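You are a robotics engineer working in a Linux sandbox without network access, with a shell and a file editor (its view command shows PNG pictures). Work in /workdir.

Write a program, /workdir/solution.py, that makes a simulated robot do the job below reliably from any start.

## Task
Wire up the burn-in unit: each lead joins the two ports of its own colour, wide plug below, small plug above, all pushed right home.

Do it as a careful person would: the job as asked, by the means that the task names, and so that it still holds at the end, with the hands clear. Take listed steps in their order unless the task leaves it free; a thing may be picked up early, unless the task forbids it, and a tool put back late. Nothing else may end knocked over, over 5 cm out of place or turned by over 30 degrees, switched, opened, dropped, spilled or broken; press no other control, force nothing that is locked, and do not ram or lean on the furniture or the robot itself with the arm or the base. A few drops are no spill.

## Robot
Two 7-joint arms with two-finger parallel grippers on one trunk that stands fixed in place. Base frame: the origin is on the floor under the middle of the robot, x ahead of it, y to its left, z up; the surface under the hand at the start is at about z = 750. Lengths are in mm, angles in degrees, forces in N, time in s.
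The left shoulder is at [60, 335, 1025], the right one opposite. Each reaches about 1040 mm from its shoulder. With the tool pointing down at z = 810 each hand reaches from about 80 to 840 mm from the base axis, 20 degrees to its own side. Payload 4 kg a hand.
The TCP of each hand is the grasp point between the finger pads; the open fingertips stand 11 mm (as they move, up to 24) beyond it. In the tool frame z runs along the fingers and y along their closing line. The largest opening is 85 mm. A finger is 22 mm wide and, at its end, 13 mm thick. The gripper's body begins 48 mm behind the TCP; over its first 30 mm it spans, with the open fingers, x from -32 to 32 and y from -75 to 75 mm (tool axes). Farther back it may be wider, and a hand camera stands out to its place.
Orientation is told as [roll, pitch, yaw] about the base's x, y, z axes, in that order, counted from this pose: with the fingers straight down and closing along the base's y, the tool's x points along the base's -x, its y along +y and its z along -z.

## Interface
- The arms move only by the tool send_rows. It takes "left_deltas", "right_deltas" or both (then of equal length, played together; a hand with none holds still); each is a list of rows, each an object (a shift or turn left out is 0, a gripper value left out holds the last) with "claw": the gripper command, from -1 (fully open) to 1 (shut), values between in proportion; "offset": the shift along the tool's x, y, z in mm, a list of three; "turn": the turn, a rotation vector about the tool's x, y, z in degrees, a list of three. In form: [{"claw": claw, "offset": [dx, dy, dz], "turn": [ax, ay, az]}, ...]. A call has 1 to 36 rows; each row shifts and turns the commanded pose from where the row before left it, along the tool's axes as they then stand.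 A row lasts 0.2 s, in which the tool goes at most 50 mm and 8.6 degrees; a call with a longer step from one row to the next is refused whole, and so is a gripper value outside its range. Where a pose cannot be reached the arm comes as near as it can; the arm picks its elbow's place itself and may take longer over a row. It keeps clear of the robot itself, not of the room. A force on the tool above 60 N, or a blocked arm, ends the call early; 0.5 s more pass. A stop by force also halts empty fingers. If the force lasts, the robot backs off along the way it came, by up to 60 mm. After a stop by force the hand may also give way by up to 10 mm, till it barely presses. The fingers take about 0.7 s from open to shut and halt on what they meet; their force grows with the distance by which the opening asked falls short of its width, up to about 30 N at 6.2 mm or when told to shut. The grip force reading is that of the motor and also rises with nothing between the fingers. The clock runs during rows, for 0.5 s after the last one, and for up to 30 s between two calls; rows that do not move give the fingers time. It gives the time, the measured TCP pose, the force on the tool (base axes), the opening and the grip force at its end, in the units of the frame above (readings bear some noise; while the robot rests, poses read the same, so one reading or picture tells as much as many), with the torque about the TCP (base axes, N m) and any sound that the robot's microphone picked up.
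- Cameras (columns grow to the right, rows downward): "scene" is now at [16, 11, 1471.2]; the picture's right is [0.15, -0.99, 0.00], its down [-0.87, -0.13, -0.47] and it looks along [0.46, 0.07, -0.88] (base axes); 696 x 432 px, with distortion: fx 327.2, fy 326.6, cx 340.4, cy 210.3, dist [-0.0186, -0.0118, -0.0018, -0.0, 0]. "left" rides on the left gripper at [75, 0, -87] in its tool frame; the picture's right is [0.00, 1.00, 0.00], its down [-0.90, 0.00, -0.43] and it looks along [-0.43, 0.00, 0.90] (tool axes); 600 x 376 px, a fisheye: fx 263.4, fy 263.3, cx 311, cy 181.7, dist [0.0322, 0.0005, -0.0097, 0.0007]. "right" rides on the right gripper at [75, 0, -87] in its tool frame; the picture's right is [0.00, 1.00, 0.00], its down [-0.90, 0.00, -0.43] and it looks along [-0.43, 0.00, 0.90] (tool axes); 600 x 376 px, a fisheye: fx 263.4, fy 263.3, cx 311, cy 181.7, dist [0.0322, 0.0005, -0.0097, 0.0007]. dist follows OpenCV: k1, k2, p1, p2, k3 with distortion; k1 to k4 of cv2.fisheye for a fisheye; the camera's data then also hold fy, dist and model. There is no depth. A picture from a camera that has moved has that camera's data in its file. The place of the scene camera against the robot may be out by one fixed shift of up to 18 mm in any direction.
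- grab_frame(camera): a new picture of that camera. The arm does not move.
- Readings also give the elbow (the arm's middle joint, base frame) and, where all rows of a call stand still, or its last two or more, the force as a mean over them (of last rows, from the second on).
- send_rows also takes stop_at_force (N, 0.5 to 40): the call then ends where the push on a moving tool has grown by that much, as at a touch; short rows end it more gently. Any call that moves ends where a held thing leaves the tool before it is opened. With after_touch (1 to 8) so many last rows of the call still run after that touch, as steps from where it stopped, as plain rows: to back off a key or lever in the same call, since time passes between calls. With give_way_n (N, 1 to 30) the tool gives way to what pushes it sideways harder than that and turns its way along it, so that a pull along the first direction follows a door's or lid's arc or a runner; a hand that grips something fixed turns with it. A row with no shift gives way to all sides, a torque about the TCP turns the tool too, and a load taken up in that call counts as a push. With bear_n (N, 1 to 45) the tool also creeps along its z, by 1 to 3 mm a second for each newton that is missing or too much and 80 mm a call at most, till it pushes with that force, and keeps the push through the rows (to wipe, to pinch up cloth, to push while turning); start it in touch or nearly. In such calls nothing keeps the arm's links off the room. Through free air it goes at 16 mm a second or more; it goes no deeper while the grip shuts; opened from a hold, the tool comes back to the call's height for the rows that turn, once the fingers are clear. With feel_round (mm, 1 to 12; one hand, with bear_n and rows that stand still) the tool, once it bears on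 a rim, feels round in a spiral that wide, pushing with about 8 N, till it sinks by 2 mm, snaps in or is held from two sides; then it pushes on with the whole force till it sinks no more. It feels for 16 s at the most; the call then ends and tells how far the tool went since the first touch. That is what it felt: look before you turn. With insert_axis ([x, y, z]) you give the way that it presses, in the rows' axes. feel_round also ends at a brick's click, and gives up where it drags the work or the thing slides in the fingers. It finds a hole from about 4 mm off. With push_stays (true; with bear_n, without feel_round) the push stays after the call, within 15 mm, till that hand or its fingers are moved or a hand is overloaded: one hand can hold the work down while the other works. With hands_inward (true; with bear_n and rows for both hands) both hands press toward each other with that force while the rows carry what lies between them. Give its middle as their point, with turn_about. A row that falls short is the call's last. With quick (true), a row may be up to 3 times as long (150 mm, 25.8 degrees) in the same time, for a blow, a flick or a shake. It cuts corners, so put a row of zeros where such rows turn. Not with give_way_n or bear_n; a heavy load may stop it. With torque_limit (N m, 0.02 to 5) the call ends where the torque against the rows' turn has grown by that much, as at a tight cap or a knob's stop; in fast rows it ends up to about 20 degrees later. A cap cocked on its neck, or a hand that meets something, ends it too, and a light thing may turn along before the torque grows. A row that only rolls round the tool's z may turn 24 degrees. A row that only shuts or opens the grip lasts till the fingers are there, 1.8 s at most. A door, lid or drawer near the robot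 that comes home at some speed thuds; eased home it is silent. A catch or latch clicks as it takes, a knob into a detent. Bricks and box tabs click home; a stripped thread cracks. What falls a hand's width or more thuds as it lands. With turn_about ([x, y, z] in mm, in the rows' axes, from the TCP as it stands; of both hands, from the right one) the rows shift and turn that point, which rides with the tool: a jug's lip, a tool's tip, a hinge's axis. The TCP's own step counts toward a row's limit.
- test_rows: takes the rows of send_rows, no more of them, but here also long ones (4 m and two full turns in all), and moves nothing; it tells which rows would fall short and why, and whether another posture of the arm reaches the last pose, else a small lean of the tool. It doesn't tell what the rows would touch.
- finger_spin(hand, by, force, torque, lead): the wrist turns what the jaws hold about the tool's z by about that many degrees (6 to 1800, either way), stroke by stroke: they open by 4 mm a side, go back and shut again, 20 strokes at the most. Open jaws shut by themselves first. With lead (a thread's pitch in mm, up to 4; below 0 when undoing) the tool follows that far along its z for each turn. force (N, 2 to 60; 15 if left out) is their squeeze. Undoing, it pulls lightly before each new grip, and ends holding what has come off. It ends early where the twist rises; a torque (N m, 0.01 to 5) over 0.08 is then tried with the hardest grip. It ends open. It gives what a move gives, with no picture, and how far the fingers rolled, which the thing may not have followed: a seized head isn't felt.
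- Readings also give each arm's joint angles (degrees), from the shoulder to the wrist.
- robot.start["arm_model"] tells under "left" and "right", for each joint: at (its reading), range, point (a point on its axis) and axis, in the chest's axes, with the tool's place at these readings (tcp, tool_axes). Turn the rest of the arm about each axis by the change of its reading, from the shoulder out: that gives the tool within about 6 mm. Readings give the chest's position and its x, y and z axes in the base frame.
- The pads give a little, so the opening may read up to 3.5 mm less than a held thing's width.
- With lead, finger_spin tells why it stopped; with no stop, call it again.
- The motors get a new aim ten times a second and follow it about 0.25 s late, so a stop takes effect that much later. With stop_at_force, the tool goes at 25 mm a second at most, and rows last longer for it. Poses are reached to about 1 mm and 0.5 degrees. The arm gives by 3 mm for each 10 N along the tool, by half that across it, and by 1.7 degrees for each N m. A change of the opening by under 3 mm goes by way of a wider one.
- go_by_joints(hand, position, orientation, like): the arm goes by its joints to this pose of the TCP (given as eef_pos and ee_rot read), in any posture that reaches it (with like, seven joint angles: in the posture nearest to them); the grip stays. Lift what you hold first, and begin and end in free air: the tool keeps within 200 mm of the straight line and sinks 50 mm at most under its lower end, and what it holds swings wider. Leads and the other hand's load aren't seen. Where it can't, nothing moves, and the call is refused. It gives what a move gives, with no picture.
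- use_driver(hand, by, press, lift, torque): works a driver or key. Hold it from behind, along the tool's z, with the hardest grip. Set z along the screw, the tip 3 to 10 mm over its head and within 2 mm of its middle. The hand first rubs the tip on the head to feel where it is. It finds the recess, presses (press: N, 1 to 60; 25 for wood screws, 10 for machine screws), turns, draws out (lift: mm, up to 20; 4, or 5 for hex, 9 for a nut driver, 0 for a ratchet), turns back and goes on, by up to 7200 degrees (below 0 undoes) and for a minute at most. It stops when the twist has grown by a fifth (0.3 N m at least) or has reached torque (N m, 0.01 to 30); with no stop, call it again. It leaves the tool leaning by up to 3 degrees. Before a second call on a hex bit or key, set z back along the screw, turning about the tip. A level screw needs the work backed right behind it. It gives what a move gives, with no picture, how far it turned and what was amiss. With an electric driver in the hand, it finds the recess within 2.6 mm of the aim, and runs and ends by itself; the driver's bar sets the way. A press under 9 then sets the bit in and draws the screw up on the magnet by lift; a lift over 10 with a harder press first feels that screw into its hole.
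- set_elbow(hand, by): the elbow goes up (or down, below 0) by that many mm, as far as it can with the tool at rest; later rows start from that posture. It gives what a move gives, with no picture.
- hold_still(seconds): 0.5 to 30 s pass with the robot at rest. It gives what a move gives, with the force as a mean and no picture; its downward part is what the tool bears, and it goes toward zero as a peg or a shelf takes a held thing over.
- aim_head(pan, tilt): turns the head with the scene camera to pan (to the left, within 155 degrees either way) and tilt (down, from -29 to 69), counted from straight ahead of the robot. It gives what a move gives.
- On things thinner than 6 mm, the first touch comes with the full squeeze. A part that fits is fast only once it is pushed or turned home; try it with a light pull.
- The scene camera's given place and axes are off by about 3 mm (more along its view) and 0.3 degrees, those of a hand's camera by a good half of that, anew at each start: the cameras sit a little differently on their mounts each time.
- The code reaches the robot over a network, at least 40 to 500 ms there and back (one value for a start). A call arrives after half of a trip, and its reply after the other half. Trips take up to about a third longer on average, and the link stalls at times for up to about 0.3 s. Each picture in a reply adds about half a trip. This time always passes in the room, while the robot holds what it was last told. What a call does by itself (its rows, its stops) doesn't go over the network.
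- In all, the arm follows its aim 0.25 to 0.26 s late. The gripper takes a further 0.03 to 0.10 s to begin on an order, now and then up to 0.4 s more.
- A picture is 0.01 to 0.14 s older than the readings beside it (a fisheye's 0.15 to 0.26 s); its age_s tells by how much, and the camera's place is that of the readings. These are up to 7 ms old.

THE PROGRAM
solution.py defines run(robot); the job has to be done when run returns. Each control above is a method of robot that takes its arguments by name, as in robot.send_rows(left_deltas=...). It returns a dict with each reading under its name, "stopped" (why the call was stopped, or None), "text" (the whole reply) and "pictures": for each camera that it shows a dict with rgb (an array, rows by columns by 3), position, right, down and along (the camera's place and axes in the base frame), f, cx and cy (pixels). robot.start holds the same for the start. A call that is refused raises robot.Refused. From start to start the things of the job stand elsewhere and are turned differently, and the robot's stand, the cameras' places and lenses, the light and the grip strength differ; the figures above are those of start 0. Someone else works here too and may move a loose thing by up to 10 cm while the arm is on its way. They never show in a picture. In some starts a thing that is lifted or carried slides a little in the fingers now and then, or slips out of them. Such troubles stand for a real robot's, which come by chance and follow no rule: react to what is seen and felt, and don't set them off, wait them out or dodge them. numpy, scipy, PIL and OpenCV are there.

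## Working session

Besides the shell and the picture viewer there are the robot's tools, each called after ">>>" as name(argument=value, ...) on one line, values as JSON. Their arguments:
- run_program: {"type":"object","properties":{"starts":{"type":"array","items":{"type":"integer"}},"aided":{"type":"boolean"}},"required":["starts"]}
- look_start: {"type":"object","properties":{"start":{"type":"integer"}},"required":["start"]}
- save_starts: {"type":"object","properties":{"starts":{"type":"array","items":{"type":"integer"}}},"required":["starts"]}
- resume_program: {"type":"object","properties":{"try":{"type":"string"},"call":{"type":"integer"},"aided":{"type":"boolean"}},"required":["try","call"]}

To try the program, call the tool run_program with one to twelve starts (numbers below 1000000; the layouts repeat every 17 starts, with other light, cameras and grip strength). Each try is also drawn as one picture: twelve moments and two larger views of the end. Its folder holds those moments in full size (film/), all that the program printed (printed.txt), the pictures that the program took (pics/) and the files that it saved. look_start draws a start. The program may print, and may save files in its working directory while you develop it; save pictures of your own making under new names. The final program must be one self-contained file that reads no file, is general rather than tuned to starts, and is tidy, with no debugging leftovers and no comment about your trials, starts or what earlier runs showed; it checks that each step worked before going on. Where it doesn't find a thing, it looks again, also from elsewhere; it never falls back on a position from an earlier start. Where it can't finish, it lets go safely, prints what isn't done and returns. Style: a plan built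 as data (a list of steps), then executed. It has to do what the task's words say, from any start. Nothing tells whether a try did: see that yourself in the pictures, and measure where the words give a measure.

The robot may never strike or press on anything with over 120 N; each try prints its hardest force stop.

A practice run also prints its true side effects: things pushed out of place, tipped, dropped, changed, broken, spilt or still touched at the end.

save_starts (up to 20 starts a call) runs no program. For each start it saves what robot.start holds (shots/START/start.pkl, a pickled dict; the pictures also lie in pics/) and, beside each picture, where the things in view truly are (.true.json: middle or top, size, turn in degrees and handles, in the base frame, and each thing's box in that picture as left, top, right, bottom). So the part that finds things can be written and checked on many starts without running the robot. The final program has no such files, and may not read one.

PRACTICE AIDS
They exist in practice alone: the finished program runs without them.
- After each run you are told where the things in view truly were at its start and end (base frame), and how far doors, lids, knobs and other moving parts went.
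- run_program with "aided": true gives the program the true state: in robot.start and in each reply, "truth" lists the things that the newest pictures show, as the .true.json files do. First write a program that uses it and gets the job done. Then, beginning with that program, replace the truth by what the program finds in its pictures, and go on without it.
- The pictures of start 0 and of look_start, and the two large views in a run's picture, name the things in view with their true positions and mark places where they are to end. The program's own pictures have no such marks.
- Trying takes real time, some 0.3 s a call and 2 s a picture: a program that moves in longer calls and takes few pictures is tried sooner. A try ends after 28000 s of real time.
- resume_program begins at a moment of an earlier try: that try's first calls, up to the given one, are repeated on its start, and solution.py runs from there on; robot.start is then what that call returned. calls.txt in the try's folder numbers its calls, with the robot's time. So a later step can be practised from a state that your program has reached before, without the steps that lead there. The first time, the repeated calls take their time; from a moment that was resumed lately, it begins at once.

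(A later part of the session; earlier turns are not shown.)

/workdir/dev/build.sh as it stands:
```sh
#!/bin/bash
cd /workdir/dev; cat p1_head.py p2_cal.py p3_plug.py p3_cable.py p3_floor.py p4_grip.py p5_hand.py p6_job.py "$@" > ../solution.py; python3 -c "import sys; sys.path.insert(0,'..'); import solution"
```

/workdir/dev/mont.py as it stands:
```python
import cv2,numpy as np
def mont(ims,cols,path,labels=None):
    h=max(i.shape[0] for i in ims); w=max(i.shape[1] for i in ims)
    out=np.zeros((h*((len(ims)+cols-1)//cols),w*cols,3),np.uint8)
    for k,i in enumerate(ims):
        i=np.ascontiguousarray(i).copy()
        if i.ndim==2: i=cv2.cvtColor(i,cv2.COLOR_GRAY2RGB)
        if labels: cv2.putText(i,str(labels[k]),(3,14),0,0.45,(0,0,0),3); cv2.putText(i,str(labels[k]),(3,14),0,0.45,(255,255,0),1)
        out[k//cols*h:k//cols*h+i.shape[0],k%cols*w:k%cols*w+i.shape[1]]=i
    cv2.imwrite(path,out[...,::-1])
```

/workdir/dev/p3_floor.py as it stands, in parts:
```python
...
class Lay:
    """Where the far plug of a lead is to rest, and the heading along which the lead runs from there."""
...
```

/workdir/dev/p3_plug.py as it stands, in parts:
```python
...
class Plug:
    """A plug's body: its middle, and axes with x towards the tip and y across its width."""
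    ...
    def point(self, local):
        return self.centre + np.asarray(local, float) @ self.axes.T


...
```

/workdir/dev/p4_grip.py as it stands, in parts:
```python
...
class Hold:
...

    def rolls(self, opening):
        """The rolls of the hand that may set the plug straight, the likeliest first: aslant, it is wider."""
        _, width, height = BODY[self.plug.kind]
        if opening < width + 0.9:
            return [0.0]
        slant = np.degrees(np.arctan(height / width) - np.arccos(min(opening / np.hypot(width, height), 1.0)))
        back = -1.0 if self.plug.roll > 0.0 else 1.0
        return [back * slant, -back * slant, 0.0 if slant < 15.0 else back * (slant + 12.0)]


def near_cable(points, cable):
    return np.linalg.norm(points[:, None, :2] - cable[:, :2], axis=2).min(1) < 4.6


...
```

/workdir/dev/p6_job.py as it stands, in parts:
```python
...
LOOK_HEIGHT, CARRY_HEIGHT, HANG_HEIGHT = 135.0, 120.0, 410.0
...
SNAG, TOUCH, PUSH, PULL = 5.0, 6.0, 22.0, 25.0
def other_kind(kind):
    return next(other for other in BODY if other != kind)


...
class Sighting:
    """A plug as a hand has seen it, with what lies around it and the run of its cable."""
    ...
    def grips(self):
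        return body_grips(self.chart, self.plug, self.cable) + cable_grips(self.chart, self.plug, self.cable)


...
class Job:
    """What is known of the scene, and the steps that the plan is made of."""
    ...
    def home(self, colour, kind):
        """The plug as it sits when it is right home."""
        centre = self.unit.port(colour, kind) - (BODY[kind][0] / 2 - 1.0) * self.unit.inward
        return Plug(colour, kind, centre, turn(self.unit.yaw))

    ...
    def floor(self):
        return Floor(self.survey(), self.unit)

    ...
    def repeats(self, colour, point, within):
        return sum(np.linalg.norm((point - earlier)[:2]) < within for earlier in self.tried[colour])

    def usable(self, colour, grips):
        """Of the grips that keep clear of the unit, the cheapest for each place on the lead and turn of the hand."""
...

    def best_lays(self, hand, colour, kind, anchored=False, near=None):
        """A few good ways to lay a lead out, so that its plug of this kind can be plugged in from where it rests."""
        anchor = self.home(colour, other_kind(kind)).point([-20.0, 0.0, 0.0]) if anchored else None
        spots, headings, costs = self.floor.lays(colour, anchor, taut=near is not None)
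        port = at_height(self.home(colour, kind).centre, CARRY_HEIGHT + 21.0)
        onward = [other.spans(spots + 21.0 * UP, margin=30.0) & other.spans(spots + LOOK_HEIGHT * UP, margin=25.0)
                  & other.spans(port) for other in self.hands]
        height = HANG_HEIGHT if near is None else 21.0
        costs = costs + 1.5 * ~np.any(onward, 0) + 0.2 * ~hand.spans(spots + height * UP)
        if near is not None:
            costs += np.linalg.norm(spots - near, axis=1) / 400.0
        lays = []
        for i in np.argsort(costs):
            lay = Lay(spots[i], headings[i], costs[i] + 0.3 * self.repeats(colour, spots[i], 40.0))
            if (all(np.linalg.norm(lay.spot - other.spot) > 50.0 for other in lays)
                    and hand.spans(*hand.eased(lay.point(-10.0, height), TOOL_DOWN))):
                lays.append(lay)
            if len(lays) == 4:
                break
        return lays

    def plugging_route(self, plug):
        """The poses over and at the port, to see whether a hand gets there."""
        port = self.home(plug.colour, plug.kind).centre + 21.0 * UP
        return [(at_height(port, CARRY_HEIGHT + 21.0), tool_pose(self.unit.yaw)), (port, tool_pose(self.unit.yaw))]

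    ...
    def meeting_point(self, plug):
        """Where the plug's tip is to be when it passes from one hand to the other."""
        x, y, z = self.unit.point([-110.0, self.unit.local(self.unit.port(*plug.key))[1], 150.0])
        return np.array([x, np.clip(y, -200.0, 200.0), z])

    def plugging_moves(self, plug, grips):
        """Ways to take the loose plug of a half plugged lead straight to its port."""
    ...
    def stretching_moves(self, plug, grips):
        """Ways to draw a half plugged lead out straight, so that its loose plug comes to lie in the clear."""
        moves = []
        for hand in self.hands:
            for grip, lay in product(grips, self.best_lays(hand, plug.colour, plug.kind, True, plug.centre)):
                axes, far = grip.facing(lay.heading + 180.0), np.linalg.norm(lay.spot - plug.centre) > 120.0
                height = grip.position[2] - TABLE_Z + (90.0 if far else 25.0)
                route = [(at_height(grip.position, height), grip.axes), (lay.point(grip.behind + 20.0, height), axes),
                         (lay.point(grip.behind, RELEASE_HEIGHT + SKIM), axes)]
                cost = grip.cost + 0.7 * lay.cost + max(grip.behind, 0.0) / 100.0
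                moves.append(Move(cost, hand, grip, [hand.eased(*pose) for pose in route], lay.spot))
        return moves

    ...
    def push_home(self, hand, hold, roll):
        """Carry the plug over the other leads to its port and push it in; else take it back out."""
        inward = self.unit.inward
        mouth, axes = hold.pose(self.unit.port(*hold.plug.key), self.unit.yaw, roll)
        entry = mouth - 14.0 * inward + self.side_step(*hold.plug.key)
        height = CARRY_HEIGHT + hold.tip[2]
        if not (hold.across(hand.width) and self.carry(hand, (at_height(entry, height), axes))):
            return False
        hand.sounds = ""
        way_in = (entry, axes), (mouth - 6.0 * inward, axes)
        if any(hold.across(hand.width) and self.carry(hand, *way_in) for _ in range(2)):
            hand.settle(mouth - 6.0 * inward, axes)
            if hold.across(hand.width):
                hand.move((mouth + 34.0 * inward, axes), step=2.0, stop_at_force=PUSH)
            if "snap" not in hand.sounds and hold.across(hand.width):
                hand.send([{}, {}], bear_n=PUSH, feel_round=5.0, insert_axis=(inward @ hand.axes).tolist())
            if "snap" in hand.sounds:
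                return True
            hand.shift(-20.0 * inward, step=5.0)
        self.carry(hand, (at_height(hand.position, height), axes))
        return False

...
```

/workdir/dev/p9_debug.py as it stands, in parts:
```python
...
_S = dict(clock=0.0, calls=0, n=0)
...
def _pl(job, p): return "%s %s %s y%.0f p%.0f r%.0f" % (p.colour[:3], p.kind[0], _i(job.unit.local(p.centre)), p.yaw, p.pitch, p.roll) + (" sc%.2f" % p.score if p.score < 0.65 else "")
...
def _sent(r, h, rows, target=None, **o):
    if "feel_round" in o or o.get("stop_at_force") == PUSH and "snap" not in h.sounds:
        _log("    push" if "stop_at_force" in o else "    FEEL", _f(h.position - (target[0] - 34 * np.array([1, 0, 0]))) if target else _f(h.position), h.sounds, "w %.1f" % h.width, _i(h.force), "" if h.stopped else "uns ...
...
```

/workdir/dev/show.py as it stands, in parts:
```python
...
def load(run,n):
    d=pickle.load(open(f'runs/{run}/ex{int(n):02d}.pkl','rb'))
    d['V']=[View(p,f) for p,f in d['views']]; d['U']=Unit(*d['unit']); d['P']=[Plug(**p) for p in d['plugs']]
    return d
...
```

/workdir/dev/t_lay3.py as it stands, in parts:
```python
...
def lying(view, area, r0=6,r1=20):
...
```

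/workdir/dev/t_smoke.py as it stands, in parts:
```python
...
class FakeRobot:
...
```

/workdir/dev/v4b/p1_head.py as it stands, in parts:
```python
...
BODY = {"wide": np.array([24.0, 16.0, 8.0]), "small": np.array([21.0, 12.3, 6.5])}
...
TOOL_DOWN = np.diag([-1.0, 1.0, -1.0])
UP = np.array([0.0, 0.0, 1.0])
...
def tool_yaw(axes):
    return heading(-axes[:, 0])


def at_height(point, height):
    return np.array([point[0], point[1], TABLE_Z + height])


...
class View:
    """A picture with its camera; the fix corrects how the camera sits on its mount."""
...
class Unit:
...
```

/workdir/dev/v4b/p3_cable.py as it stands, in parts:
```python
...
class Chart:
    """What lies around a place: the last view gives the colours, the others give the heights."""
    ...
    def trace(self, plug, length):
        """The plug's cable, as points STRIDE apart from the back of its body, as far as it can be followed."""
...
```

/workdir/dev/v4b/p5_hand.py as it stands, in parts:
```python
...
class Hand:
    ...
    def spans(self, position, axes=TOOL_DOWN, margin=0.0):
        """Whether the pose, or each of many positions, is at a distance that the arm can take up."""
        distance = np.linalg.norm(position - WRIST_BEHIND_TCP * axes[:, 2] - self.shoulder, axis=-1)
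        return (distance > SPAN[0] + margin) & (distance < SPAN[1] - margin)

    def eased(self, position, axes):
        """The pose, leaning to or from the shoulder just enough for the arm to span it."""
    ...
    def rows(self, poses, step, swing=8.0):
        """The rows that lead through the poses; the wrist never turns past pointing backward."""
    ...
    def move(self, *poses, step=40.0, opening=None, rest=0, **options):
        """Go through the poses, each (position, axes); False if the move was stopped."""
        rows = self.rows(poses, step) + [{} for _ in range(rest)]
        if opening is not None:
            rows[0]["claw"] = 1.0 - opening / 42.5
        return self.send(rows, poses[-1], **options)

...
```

```bash
cd /workdir; cat runs/027_start60/log.txt | cut -c1-170; ls runs/027_start60 | head -40; echo; cat runs/028_start68/log.txt | cut -c1-170; cat dev/show.py; cat dev/t_smoke.py
```

```text
[5 407s] 022_start60 223 {('yellow', 'wide')} ['yellow']
[6 407s]       T start (-113,298) t85 z-1-15
[15 419s] ex1 yel s (-114,295,9) y72 p7 r79 NO MOVE 1 1.7
[36 461s] ex1 yel s (-114,295,9) y72 p7 r79 | l STRETCH b-8 sl18 c0.5 >(-90,345) h100 C1.9 ok w6.8
[42 472s]       T end (-101,321) t88 z0-15
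[52 485s] ex2 yel s (-103,318,8) y66 p5 r68 NO MOVE 1 1.7
[72 527s] ex2 yel s (-103,318,8) y66 p5 r68 | l STRETCH b26 c0.0 >(-90,345) h100 C1.9 ok w1.9
[78 537s]       T end (-90,330) t89 z0-14
[97 566s] ex3 yel s (-92,328,7) y73 p8 r5 | l plug b4 z2 c0.0 ok w13.5
[102 586s]     ! l []    (39,178,108) (-2,1,0)
[102 586s]     push (4.7,-1.6,-2.4)  w 7.0 (-2,1,0) 
[104 590s]     PUSH FAILED roll -14 w 7.0
[104 590s]     PUSH FAILED roll 14 w 7.0
[104 590s]     PUSH FAILED roll 0 w 7.0
[111 608s]       T end (-100,318) t85 z-1-10
[129 634s] ex4 yel s (-101,316,5) y73 p7 r6 | l plug b4 c0.0 ok w13.0
[135 656s]     ! l []    (34,165,107) (-1,1,-2)
[135 656s]     push (4.8,-0.3,-1.2)  w 12.5 (-1,1,-2) 
[136 673s]     FEEL (624.9,115.1,856.0)  w 12.5 (-8,0,-0) unstopped
[138 676s]     PUSH FAILED roll 32 w 12.5
[142 684s]     ! l []    (37,166,110) (1,1,0)
[142 684s]     push (7.1,-1.5,0.4)  w 12.8 (1,1,0) 
[143 692s]     ! l []  it sank and bears again, or is held from two sides; the com (40,168,107) (-9,1,-0)
[143 692s]     FEEL (629.3,109.0,857.4)  w 12.8 (-9,1,-0) 
[145 696s]     PUSH FAILED roll 24 w 12.8
[148 704s]     ! l []    (41,169,108) (-2,1,1)
[148 704s]     push (11.7,-0.8,-2.1)  w 12.8 (-2,1,1) 
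[149 712s]     ! l []  it sank and bears again, or is held from two sides; the com (44,169,109) (-9,1,0)
[149 712s]     FEEL (633.7,110.0,859.4)  w 12.8 (-9,1,0) 
[151 716s]     PUSH FAILED roll 17 w 12.8
[155 724s]     ! l []    (40,170,111) (-2,-0,-0)
[155 724s]     push (10.0,-1.9,0.7)  w 12.5 (-2,-0,-0) 
[156 742s]     FEEL (633.8,112.6,859.4)  w 12.5 (-9,-0,-0) unstopped
[158 745s]     PUSH FAILED roll 11 w 12.5
[161 753s]     ! l []    (42,172,108) (-1,0,-3)
[161 753s]     push (12.1,-1.4,-2.7)  w 12.5 (-1,0,-3) 
[162 770s]     FEEL (631.3,115.0,858.3)  w 12.5 (-8,-0,-1) unstopped
[164 774s]     PUSH FAILED roll 6 w 12.5
[167 782s]     ! l []    (42,174,108) (0,0,-0)
[167 782s]     push (12.4,-1.2,-3.4)  w 12.5 (0,0,-0) 
[168 798s]     FEEL (632.4,116.7,858.0)  w 12.5 (-8,0,0) unstopped
[170 802s]     PUSH FAILED roll 0 w 12.5
[177 820s]       T end (-103,310) t83 z-1-9
[187 832s] ex5 yel s (-105,308,5) y73 p8 r3 NO MOVE 0 1.7
calls.txt
ex01.pkl
ex02.pkl
ex03.pkl
ex04.pkl
ex05.pkl
film
film.png
log.txt
moves.txt
pics
printed.txt
solution.py
surveys.txt
sv0009_0.pkl
sv0017_0.pkl
sv0021_0.pkl
sv0023_0.pkl
sv0025_0.pkl
sv0027_0.pkl
sv0046_0.pkl
sv0054_0.pkl
sv0058_0.pkl
sv0060_0.pkl
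sv0062_0.pkl
sv0064_0.pkl
sv0082_0.pkl
sv0115_0.pkl
sv0181_0.pkl
sv0189_0.pkl
sv0193_0.pkl

[5 438s] 022_start68 240 {('yellow', 'wide')} ['yellow']
[6 438s]       T start (-146,-208) t85 z-1-14
[17 463s] ex1 yel s (-145,-205,8) y-101 p8 r-18 NO MOVE 12 1.7
[39 506s] ex1 yel s (-145,-205,8) y-101 p8 r-18 | r STRETCH b-8 z2 c0.1 >(-120,-270) h-110 C0.2 ok w13.7
[45 517s]       T end (-112,-272) t90 z0-14
[63 554s] ex2 yel s (-103,-267,3) y-99 p0 r0 | l plug b4 c0.0 ok w12.4
[69 585s]     ! l []    (35,163,110) (-4,0,0)
[69 585s]     push (0.9,-0.1,-0.2)  w 12.4 (-4,0,0) 
[70 599s]     FEEL (523.9,241.7,860.0)  w 12.4 (-8,1,-0) unstopped
[72 603s]     PUSH FAILED roll 32 w 12.4
[75 610s]     ! l []    (36,166,112) (-2,-0,0)
[75 610s]     push (2.0,0.1,0.1)  w 12.4 (-2,-0,0) 
[76 627s]     FEEL (526.4,254.8,863.7)  w 12.4 (-8,1,-0) unstopped
[78 631s]     PUSH FAILED roll 24 w 12.4
[82 639s]     ! l []    (37,169,114) (-2,0,1)
[82 639s]     push (3.6,0.4,1.4)  w 12.4 (-2,0,1) 
[83 647s]     ! l []  it sank and bears again, or is held from two sides; the com (38,170,115) (-9,-0,2)
[83 647s]     FEEL (528.7,258.9,865.5)  w 12.4 (-9,-0,2) 
[85 651s]     PUSH FAILED roll 17 w 12.4
[88 658s]     PUSH ok roll 11 w 12.4
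[91 660s]       T end (47,176) t89 z88-96
"""show.py RUN n n n ... : first close view of each examine, unit at the top, with the fitted plugs"""
import sys,pickle; sys.path.insert(0,'dev')
exec(''.join(open(f'dev/{f}.py').read() for f in ('p1_head','p2_cal','p3_plug','p3_cable','p4_grip')))
from mont import *
def load(run,n):
    d=pickle.load(open(f'runs/{run}/ex{int(n):02d}.pkl','rb'))
    d['V']=[View(p,f) for p,f in d['views']]; d['U']=Unit(*d['unit']); d['P']=[Plug(**p) for p in d['plugs']]
    return d
if __name__=='__main__':
    ims=[];labs=[];run=None
    for a in sys.argv[1:]:
        if '_' in a: run=a; continue
        k=0
        if '.' in a: a,k=a.split('.'); k=int(k)
        d=load(run,a); v=d['V'][k]; im=v.rgb.copy()
        for p in d['P']: cv2.circle(im,tuple(v.project(p.point([16,0,0])).astype(int)),2,(255,0,255),-1)
        c=int(np.clip(v.project(d['point'])[0],160,440))
        ims.append(cv2.resize(im[:240,c-160:c+160][::-1,::-1],None,fx=1.25,fy=1.25,interpolation=cv2.INTER_CUBIC)); labs.append(f"{run[4:]} {a} {d['colour']}")
    mont(ims,min(3,len(ims)),'v/a.png',labs)
import sys,glob,pickle,time,os; sys.path.insert(0,'.'); sys.path.insert(0,'dev')
import numpy as np
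import solution as S
from solution import *
os.chdir('/tmp')
run='/workdir/runs/020_start52'
class FakeRobot:
    class Refused(Exception): pass
    def __init__(s):
        s.pos={'left':np.array([340.,490,1040]),'right':np.array([340.,-490,1040])}; s.ax={k:tool_pose(0) for k in s.pos}; s.w={k:85. for k in s.pos}; s.start=s.reply(); s.held=16.
    def reply(s,text=''):
        r=dict(stopped=None,text=text,clock=0)
        for k in s.pos:
            r[k+'_eef_pos']=s.pos[k]; r[k+'_ee_rot']=Rotation.from_matrix(s.ax[k]@TOOL_DOWN).as_euler('xyz',degrees=True); r[k+'_width']=s.w[k]; r[k+'_force']=np.zeros(3)
        return r
    def send_rows(s,**k):
        for n in s.pos:
            for row in k.get(n+'_deltas',[]):
                s.pos[n]=s.pos[n]+s.ax[n]@np.array(row.get('offset',[0,0,0])); s.ax[n]=s.ax[n]@Rotation.from_rotvec(row.get('turn',[0,0,0]),degrees=True).as_matrix()
                if 'claw' in row: s.w[n]=max((1-row['claw'])*42.5,s.held)
        return s.reply('heard: snap' if k.get('stop_at_force')==PUSH else '')
    def test_rows(s,**k): return dict(text='every row is in reach')
    def go_by_joints(s,hand,position,orientation,like): s.pos[hand]=np.array(position); s.ax[hand]=tool_pose(orientation[2]); return s.reply()
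S._M=open('/tmp/m.txt','w')
R=FakeRobot(); j=Job(R)
lines=[l.split() for l in open(run+'/surveys.txt')]
L=lines[2][1:]
V=[]
for f in L:
    p,fix,o,yaw=pickle.load(open(run+'/sv%04d_0.pkl'%int(f),'rb')); V.append(View(p,fix)); V[-1].file=f
d=pickle.load(open(run+'/ex09.pkl','rb'))
j.unit=Unit(*d['unit']); S._S['job']=j
V.sort(key=lambda v:j.unit.local(v.centre)[1])
j.view_from=lambda st: V[STATIONS.index(st)]
t=time.time(); j.survey_leads(); print(j.row,time.time()-t)
views=[View(*v) for v in d['views']]
j.look=lambda hand,place,offsets: views
print(d['colour'],[ (p['kind'],p['centre']) for p in d['plugs']])
c=d['colour']
j.guesses=lambda colour,kind=None: iter([Plug(**{k:v for k,v in d['plugs'][0].items() if k!='ex'})])
for fn in (lambda:j.plug_first(c),lambda:j.unplug(c,'wide'),lambda:j.draw_back('red')):
    t=time.time(); print(fn(),j.seated,time.time()-t)
pl=Plug(**{k:v for k,v in d['plugs'][0].items() if k!='ex'})
s=j.find_plug(c,pl.kind); g=j.usable(c,s.grips()); t=time.time()
print(len(g),len(j.stretching_moves(s.plug,g)),time.time()-t)
print(j.choose(s.plug,j.stretching_moves(s.plug,g)))
R.held=12.3; print(j.plug_second(c,pl.kind))
print(len(build_plan(j)))
print(open('/tmp/log.txt').read()[-1500:])
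```

```bash
cd /workdir; dev/build.sh p9_debug.py; cat > dev/t_ho.py <<'EOF'
import sys,pickle,os; sys.path.insert(0,'.'); sys.path.insert(0,'dev')
src=open('dev/t_smoke.py').read().split("S._M=open")[0]
exec(src)
S._M=open('/tmp/m.txt','w')
for a in sys.argv[1:]:
    run,n=a.split(':')
    d=pickle.load(open('/workdir/runs/%s/ex%02d.pkl'%(run,int(n)),'rb'))
    R=FakeRobot(); j=Job(R); j.unit=Unit(*d['unit']); S._S['job']=j; j.seated=d['seated']
    views=[View(*v) for v in d['views']]
    plug=Plug(**{k:v for k,v in d['plugs'][0].items() if k!='ex'})
    chart=Chart(views,j.unit,plug.point([-40.,0,0]),150.)
    s=Sighting(plug,chart,chart.trace(plug,70.))
    g=j.usable(plug.colour,s.grips())
    print(a,S._pl(j,plug),[(round(x.behind),round(x.cost,2),x.for_plugging,round(tool_yaw(x.axes))) for x in g if x.behind<20])
    for m in j.plugging_moves(plug,g):
        poses=[(at_height(m.grip.landing,LOOK_HEIGHT),m.grip.axes),(m.grip.position,m.grip.axes),*m.route]
        print('  ',m.hand.name,m.ending,round(m.cost,2),[bool(m.hand.spans(*p)) for p in poses],[round(float(np.linalg.norm(p[0]-310*p[1][:,2]-m.hand.shoulder))) for p in poses])
    print('  other spans',[(h.name,[round(float(np.linalg.norm(p[0]-310*p[1][:,2]-h.shoulder))) for p in j.plugging_route(plug)]) for h in j.hands], j.meeting_point(plug))
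EOF
python3 dev/t_ho.py 027_start60:1 027_start60:2
```

```text
027_start60:1 yel s (-114,295,9) y72 p7 r79 [(-8, np.float64(0.55), False, 72), (-14, np.float64(0.67), True, 72), (4, np.float64(0.67), False, 72), (-8, np.float64(0.85), np.False_, -108), (-14, np.float64(0.97), np.False_, -108), (4, np.float64(0.97), np.False_, -108), (9, np.float64(1.09), False, 72), (9, np.float64(1.39), np.False_, -108), (13, np.float64(1.7), False, 72), (13, np.float64(2.0), np.False_, -108)]
   right hand across 0.67 [False, True, False, True] [750, 722, 740, 449]
  other spans [('left', [640, 633]), ('right', [752, 746])] [479.68180311 115.59485461 900.        ]
027_start60:2 yel s (-103,318,8) y66 p5 r68 [(-8, np.float64(0.54), False, 66), (-14, np.float64(0.64), True, 66), (4, np.float64(0.64), False, 66), (-8, np.float64(0.84), np.False_, -114), (9, np.float64(0.86), False, 66), (-14, np.float64(0.94), np.False_, -114), (4, np.float64(0.94), np.False_, -114), (13, np.float64(1.05), False, 66), (9, np.float64(1.16), np.False_, -114), (13, np.float64(1.35), np.False_, -114), (9, np.float64(1.74), False, 66), (9, np.float64(1.74), False, 66), (-14, np.float64(1.75), False, 66), (-14, np.float64(1.75), False, 66), (4, np.float64(2.03), False, 66), (4, np.float64(2.03), False, 66), (9, np.float64(2.04), False, -114), (9, np.float64(2.04), False, -114), (-14, np.float64(2.05), False, -114), (-14, np.float64(2.05), False, -114), (-8, np.float64(2.09), False, 66), (-8, np.float64(2.09), False, 66), (4, np.float64(2.33), False, -114), (4, np.float64(2.33), False, -114), (-8, np.float64(2.39), False, -114), (-8, np.float64(2.39), False, -114)]
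   right hand across 0.64 [False, False, False, True] [775, 747, 765, 458]
  other spans [('left', [640, 633]), ('right', [752, 746])] [479.68180311 115.59485461 900.        ]
```

```bash
cd /workdir; python3 - <<'EOF'
import re
p='dev/p6_job.py'; s=open(p).read()
old=s[s.index("    def best_lays("):s.index("    def plugging_route(")]
new='''    def best_lays(self, hand, colour, kind, anchored=False, lying=None):
        """A few good ways to lay a lead out, so that its plug of this kind can be plugged in from where it rests.
        If that plug is given as it is lying now, the lead is to be drawn out by it."""
        anchor = self.home(colour, other_kind(kind)).point([-20.0, 0.0, 0.0]) if anchored else None
        spots, headings, costs = self.floor.lays(colour, anchor, taut=lying is not None)
        port = at_height(self.home(colour, kind).centre, CARRY_HEIGHT + 21.0)
        takers = self.hands[::-1] if lying is not None and lying.on_edge else self.hands
        onward = [giver.spans(spots + 21.0 * UP, margin=30.0) & giver.spans(spots + LOOK_HEIGHT * UP, margin=25.0)
                  & taker.spans(port) for giver, taker in zip(self.hands, takers)]
        height = HANG_HEIGHT if lying is None else 21.0
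        costs = costs + (1.5 if lying is None else 3.0) * ~np.any(onward, 0) + 0.2 * ~hand.spans(spots + height * UP)
        if lying is not None:
            costs += np.linalg.norm(spots - lying.centre, axis=1) / 400.0
        lays = []
        for i in np.argsort(costs):
            lay = Lay(spots[i], headings[i], costs[i] + 0.3 * self.repeats(colour, spots[i], 40.0))
            if (all(np.linalg.norm(lay.spot - other.spot) > 50.0 for other in lays)
                    and hand.spans(*hand.eased(lay.point(-10.0, height), TOOL_DOWN))):
                lays.append(lay)
            if len(lays) == 4:
                break
        return lays

'''
s=s.replace(old,new)
s=s.replace("self.best_lays(hand, plug.colour, plug.kind, True, plug.centre)","self.best_lays(hand, plug.colour, plug.kind, True, plug)")
s=s.replace("hand.move((mouth + 34.0 * inward, axes), step=2.0, stop_at_force=PUSH)","hand.move((mouth + 34.0 * inward, axes), step=2.0, stop_at_force=TOUCH if roll else PUSH)")
open(p,'w').write(s)
p='dev/p4_grip.py'; s=open(p).read()
old=s[s.index("    def rolls(self"):s.index("def near_cable")]
new='''    def rolls(self, opening):
        """The rolls of the hand that may set the plug straight, the likeliest first: aslant, it is wider."""
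        back = -20.0 if self.plug.roll > 0.0 else 20.0
        return [0.0] if opening < BODY[self.plug.kind][1] + 0.9 else [back, -back]


'''
s=s.replace(old,new)
open(p,'w').write(s)
p='dev/p9_debug.py'; s=open(p).read()
s=s.replace('''o.get("stop_at_force") == PUSH and "snap" not in h.sounds''','''(o.get("stop_at_force") == PUSH or len(rows) > 15 and o.get("stop_at_force") == TOUCH and abs(np.linalg.norm(rows[0]["offset"]) - 2) < 0.15) and "snap" not in h.sounds''')
open(p,'w').write(s)
EOF
dev/build.sh p9_debug.py && python3 dev/t_smoke.py | tail -12; dev/build.sh p9_debug.py x9c.py x9.py
```

```text
[0 0s] ex2 gre s (-115,57,3) y98 p-0 r0 | r lay b4 c0.0 >(-195,-300) h60 C1.1 ok w16.0
[0 0s]     UNPLUG green wide True back in w16.0
[0 0s] ex3 gre s (-115,57,3) y98 p-0 r0 | l drag b138 c0.0 ok w16.0
[0 0s] ex5 gre s (-115,57,3) y98 p-0 r0 | r plug b4 sl-6 c0.3 ok w12.3
[0 0s] order ['green', 'purple', 'orange', 'blue', 'yellow', 'black', 'white', 'red'] row ['green', 'blue', 'purple', 'yellow', 'orange', 'white', 'black', 'red']
[0 0s] NOT FOUND green wide
[0 0s] ex2 gre s (-115,57,3) y98 p-0 r0 | r lay b4 c0.0 >(-195,-300) h60 C1.1 ok w16.0
[0 0s]     UNPLUG green wide True back in w16.0
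[0 0s] ex3 gre s (-115,57,3) y98 p-0 r0 | l drag b138 c0.0 ok w16.0
[0 0s] ex5 gre s (-115,57,3) y98 p-0 r0 | r plug b4 sl-6 c0.3 ok w12.3
[0 0s] order ['green', 'purple', 'orange', 'blue', 'yellow', 'black', 'white', 'red'] row ['green', 'blue', 'purple', 'yellow', 'orange', 'white', 'black', 'red']
```

>>> resume_program(try="022_start64", call=193, aided=true)

```text
start 64: the program ran to its end; ended at 513 s after 51 calls; force stops 0; side effects: none; picture: runs/029_start64/film.png
truly, at the start (base frame, mm): red test lead middle [309.0, 301.0, 752.0]; red wide plug middle [396.0, 373.0, 754.0], turned -61.0 degrees; red small plug middle [416.0, 338.0, 753.0], turned -61.0 degrees; black test lead middle [285.0, 203.0, 752.0]; black wide plug middle [403.0, 215.0, 754.0], turned -96.0 degrees; black small plug middle [387.0, 166.0, 754.0], turned -89.0 degrees; white test lead middle [367.0, 178.0, 752.0]; white wide plug middle [477.0, 205.0, 754.0], turned -88.0 degrees; white small plug middle [480.0, 163.0, 753.0], turned -85.0 degrees; orange test lead middle [358.0, 65.0, 753.0]; orange wide plug middle [469.0, 88.0, 754.0], turned -84.0 degrees; orange small plug middle [470.0, 49.0, 753.0], turned -90.0 degrees; yellow test lead middle [356.0, 16.0, 753.0]; yellow wide plug middle [467.0, 25.0, 754.0], turned -103.0 degrees; yellow small plug middle [465.0, -25.0, 753.0], turned -95.0 degrees; purple test lead middle [301.0, -27.0, 753.0]
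truly, at the end (base frame, mm): red test lead middle [309.0, 301.0, 752.0]; red wide plug middle [396.0, 373.0, 754.0], turned -61.0 degrees; red small plug middle [416.0, 338.0, 753.0], turned -61.0 degrees; black test lead middle [261.0, 256.0, 752.0]; black wide plug middle [359.0, 242.0, 754.0], turned -128.0 degrees; black small plug middle [363.0, 180.0, 754.0], turned -117.0 degrees; white test lead middle [367.0, 178.0, 752.0]; white wide plug middle [477.0, 205.0, 754.0], turned -88.0 degrees; white small plug middle [480.0, 163.0, 753.0], turned -86.0 degrees; orange test lead middle [354.0, -34.0, 760.0]; orange wide plug middle [364.0, 78.0, 754.0], turned 179.0 degrees; orange small plug middle [379.0, 62.0, 754.0], turned 151.0 degrees; yellow test lead middle [483.0, 166.0, 782.0]; yellow wide plug middle [532.0, 75.0, 782.0], turned -90.0 degrees; yellow small plug middle [588.0, 215.0, 841.0], turned -90.0 degrees; purple test lead middle [282.0, -10.0, 753.0]
022_start64 193 [('yellow', 'small'), ('yellow', 'wide')]
```

>>> resume_program(try="022_start60", call=223, aided=true)

```text
start 60: the program ran to its end; ended at 631 s after 116 calls; force stops 0; side effects: none; picture: runs/030_start60/film.png
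truly, at the start (base frame, mm): red test lead middle [429.0, 264.0, 752.0]; red wide plug middle [539.0, 289.0, 754.0], turned -87.0 degrees; red small plug middle [541.0, 249.0, 753.0], turned -87.0 degrees; black test lead middle [431.0, 187.0, 752.0]; black wide plug middle [542.0, 211.0, 754.0], turned -88.0 degrees; black small plug middle [543.0, 171.0, 753.0], turned -88.0 degrees; white test lead middle [403.0, 121.0, 752.0]; white wide plug middle [513.0, 93.0, 754.0], turned -114.0 degrees; white small plug middle [497.0, 57.0, 753.0], turned -114.0 degrees; orange test lead middle [377.0, -76.0, 753.0]; orange wide plug middle [478.0, -25.0, 754.0], turned -72.0 degrees; orange small plug middle [488.0, -55.0, 754.0], turned -72.0 degrees; yellow test lead middle [437.0, -109.0, 753.0]; yellow wide plug middle [548.0, -93.0, 754.0], turned -91.0 degrees; yellow small plug middle [548.0, -133.0, 753.0], turned -91.0 degrees; purple test lead middle [445.0, -189.0, 752.0]
truly, at the end (base frame, mm): red test lead middle [321.0, 262.0, 751.0]; red wide plug middle [434.0, 283.0, 754.0], turned -90.0 degrees; red small plug middle [431.0, 237.0, 753.0], turned -89.0 degrees; black test lead middle [364.0, 180.0, 752.0]; black wide plug middle [481.0, 205.0, 754.0], turned -85.0 degrees; black small plug middle [471.0, 167.0, 753.0], turned -84.0 degrees; white test lead middle [328.0, 80.0, 751.0]; white wide plug middle [428.0, 107.0, 754.0], turned -91.0 degrees; white small plug middle [449.0, 66.0, 753.0], turned -90.0 degrees; orange test lead middle [540.0, 103.0, 768.0]; orange wide plug middle [525.0, 219.0, 754.0], turned -167.0 degrees; orange small plug middle [580.0, 180.0, 757.0], turned 148.0 degrees; yellow test lead middle [526.0, 48.0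, 787.0]; yellow wide plug middle [582.0, -25.0, 782.0], turned -90.0 degrees; yellow small plug middle [638.0, 115.0, 841.0], turned -90.0 degrees; purple test lead middle [365.0, -184.0, 752.0]
022_start60 223 [('yellow', 'small'), ('yellow', 'wide')]
```

```bash
cd /workdir; cat runs/029_start64/log.txt | cut -c1-170; echo; cat runs/030_start60/log.txt | cut -c1-170; echo; tail -32 runs/030_start60/moves.txt | cut -c1-150
```

```text
[5 392s] 022_start64 193 {('yellow', 'wide')} ['yellow']
[6 392s]       T start (-101,-213) t90 z0-14
[28 447s] ex1 yel s (-102,-208,9) y-77 p2 r45 | r HANDOVER b-14 sl12 c0.6 ok w6.9
[51 512s]       T end (48,174) t93 z87-96

[5 407s] 022_start60 223 {('yellow', 'wide')} ['yellow']
[6 407s]       T start (-113,298) t85 z-1-15
[15 419s] ex1 yel s (-114,295,9) y72 p7 r79 NO MOVE 2 1.7
[35 460s]     ! r []    (-128,249,32) (0,-1,0)
[38 464s] ex1 yel s (-114,295,9) y72 p7 r79 | r STRETCH b50 c0.5 >(-75,-270) h-100 C3.3 FAIL w-1.0
[49 482s] ex2 yel s (-114,295,8) y72 p6 r79 NO MOVE 1 1.7
[69 524s] ex2 yel s (-114,295,8) y72 p6 r79 | l STRETCH b-8 sl18 c0.6 >(-210,285) h120 C3.0 ok w7.0
[75 536s]       T end (-212,281) t90 z0-13
[96 579s] ex3 yel s (-211,278,8) y109 p4 r90 | r HANDOVER b-14 sl36 z4 c1.4 ok w6.8
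[116 630s]       T end (48,174) t93 z87-96

80 547 l (424.1,254.1,886.1) ypr (0.0,-0.1,0.2) miss (-0.6,-0.4,1.1) F (0.1,-0.3,-0.7) w 84.9  
82 548 l (424.8,179.6,882.8) ypr (0.0,-0.1,0.2) miss (-0.1,1.1,-2.2) F (-0.1,-0.8,-0.1) w 84.9  
84 550 l (362.4,218.5,887.2) ypr (0.1,-0.1,-0.1) miss (-2.4,2.2,2.2) F (-0.8,0.2,0.2) w 84.9  
86 554 l (361.9,217.0,962.7) ypr (0.0,-0.3,-0.2) miss (-1.7,-0.4,2.7) F (0.5,0.8,-0.1) w 84.9  
87 557 l (339.9,490.5,1040.2) ypr (0.0,0.1,-0.1) miss - F (-0.1,0.3,-0.4) w 84.9  
88 564 r (362.4,265.2,979.9) ypr (0.1,0.2,0.0) miss - F (-0.9,-0.7,0.6) w 85.3  
90 568 r (362.0,264.4,884.9) ypr (109.3,0.2,0.0) miss (0.1,-0.8,-0.1) F (-0.1,0.2,-0.2) w 13.0  
91 573 r (363.5,265.9,788.8) ypr (109.3,0.2,0.0) miss (1.6,0.7,-0.9) F (-0.2,0.3,1.3) w 13.0  
92 574 r (362.6,264.7,789.2) ypr (109.7,-0.1,-0.2) miss (0.7,-0.5,-0.5) F (-0.4,0.8,0.9) w 13.0  
93 574 r (361.4,265.4,789.2) ypr (109.7,0.0,-0.1) miss (-0.5,0.2,-0.5) F (-0.2,-0.3,-0.5) w 13.0  
94 576 r (361.9,264.4,776.8) ypr (109.2,0.0,0.0) miss (-0.0,-0.8,-0.9) F (-0.5,-0.2,-1.0) w 13.0  
95 578 r (373.4,230.9,779.2) ypr (109.7,-0.1,-0.2) miss (-0.5,-0.3,1.5) F (-0.2,0.0,0.9) w 13.0  
96 579 r (373.3,230.9,779.1) ypr (109.7,-0.1,-0.2) miss (-0.4,-0.2,0.6) F (0.0,0.0,0.3) w 6.8  
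97 587 r (405.4,189.0,897.8) ypr (74.1,-11.3,12.7) miss - F (0.6,-0.3,-0.1) w 6.8  
98 592 r (472.2,100.9,914.7) ypr (-3.2,-2.8,45.1) miss (-2.4,0.2,-0.2) F (-0.3,0.0,0.2) w 6.8  
99 593 r (473.4,100.1,915.7) ypr (-3.1,-2.8,45.1) miss (-1.0,0.4,-0.2) F (0.0,0.1,-0.2) w 6.8  
100 594 r (475.0,100.2,915.8) ypr (-3.1,-3.3,45.1) miss (0.6,0.5,-0.1) F (-0.3,0.5,0.3) w 6.8  
101 597 l (479.8,375.7,1010.1) ypr (0.1,0.1,0.0) miss - F (-0.2,-0.4,0.0) w 84.9  
102 600 l (447.0,168.1,953.3) ypr (0.0,-0.1,-44.9) miss (-3.2,-1.2,-0.4) F (0.4,-0.2,0.4) w 26.5  
103 601 l (449.9,169.7,953.6) ypr (0.1,-0.1,-44.9) miss (-0.3,0.4,-0.1) F (0.2,-0.3,0.8) w 26.5  
104 605 l (451.7,127.4,911.1) ypr (0.0,-0.1,-45.0) miss (1.5,0.5,-0.2) F (0.1,0.4,0.4) w 26.5  
105 606 l (451.5,128.0,911.2) ypr (0.1,-0.1,-44.9) miss (0.6,0.8,-0.0) F (-0.1,0.9,0.0) w 12.7  
106 607 r (475.1,99.4,915.6) ypr (-3.1,-3.3,45.1) miss (0.4,-0.5,-0.3) F (0.1,-0.5,0.2) w 25.6  
107 609 r (467.9,37.2,978.9) ypr (-3.1,-3.3,45.1) miss (0.1,1.0,-0.2) F (-0.8,0.2,0.0) w 26.1  
108 613 r (340.2,-489.6,1040.4) ypr (-0.3,0.1,0.1) miss - F (-1.4,0.0,0.0) w 26.1  
109 620 l (600.5,115.1,884.8) ypr (-0.1,-0.1,-0.1) miss (-0.7,-0.8,-1.2) F (-0.3,0.7,0.6) w 12.4  
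110 622 l (609.1,115.2,856.8) ypr (-0.1,-0.1,-0.1) miss (-0.1,-0.8,-1.2) F (-0.1,-0.7,0.2) w 12.4  
111 623 l (609.1,115.1,857.9) ypr (-0.1,-0.1,-0.2) miss (-0.1,-0.9,-0.1) F (0.5,0.1,0.6) w 12.4  
112 627 l (625.3,115.1,856.4) ypr (-0.2,0.7,0.2) miss (-23.9,-1.0,-1.6) F (1.8,-2.9,-1.2) w 12.4 stopped in row 16 (left hand): the force on the tool 
113 628 l (625.2,115.8,858.6) ypr (0.2,0.3,0.2) miss (-0.1,0.7,2.2) F (0.1,-0.1,-0.8) w 22.4  
114 629 l (625.0,114.6,883.3) ypr (0.2,0.3,0.1) miss (-0.4,-0.8,0.8) F (-0.4,0.3,-0.1) w 22.4  
115 630 l (624.9,114.6,885.2) ypr (0.2,0.3,0.2) miss (-0.3,-0.4,0.2) F (0.9,-0.4,0.1) w 22.4  
```

```bash
cd /workdir; mkdir -p dev/v5; cp dev/p*.py dev/v5/; dev/build.sh; awk 'length>120 {print FILENAME":"FNR": "length": "$0}' dev/p[1-6]*.py; wc -l solution.py; python3 -m pyflakes solution.py 2>&1 | head; python3 - <<'EOF'
import ast,re
s=open('/workdir/solution.py').read()
t=ast.parse(s)
names=set()
for n in ast.walk(t):
    if isinstance(n,(ast.FunctionDef,ast.ClassDef)): names.add(n.name)
for n in t.body:
    if isinstance(n,ast.Assign):
        for x in ast.walk(n.targets[0]):
            if isinstance(x,ast.Name): names.add(x.id)
    if isinstance(n,(ast.Import,ast.ImportFrom)):
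        for a in n.names: names.add(a.asname or a.name)
print([n for n in names if len(re.findall(r'\b'+n+r'\b',s))<2])
print(re.findall(r'free[^\n]*',s))
EOF
```

```text
dev/p1_head.py:224: 121:         poses = [*near.origin[:2], near.yaw] + grid(np.arange(-27, 28, 3.0), np.arange(-28, 29, 4.0), np.arange(-2, 2.1))
dev/p3_plug.py:87: 124:             score -= 2.0 * (np.maximum(means[5], means[6] - 0.1) - 0.6).clip(0)  # a strip of tape goes on where a plug ends
dev/p3_plug.py:207: 124:                 contrast = np.linalg.norm(view.sample(view.balanced, inside) - view.sample(view.balanced, outside), axis=-1)
dev/p6_job.py:279: 123:             goal = at_height(spot + turn(swing) @ (grip.position - plug.centre), height), grip.facing(grip.forward + swing)
dev/p6_job.py:320: 121:                 offer = Hold(plug, grip, grip.position, grip.axes).pose(self.meeting_point(plug), 0.0, -45.0 * hand.side)
dev/p6_job.py:358: 123:         hand.move((at_height(hover, max(LOOK_HEIGHT, hover[2] - TABLE_Z + 40.0)), grip.axes), opening=grip.opening, rest=2)
dev/p6_job.py:506: 123:                 move = self.choose(sighting.plug, self.lifting_moves(sighting.plug, self.usable(colour, sighting.grips())))
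dev/p6_job.py:529: 123:         return Grip(position, position, tool_pose(self.unit.yaw), BODY[home.kind][1] + 14.0, 8.0, self.unit.yaw, 0.0, True)
dev/p6_job.py:596: 126:             elif len(loose) == 1 and self.unplug(colour, other_kind(loose[0])) or len(loose) == 2 and self.plug_first(colour):
1625 solution.py
python3.13: No module named pyflakes
[]
['free=(True,) * 6):', 'free', 'free room', 'free = self.mat & ~(taken & (stats[labels, cv2.CC_STAT_AREA] > 8))', 'free, 1).astype(np.uint8), cv2.DIST_L2, 3)', 'free to turn either way']
```

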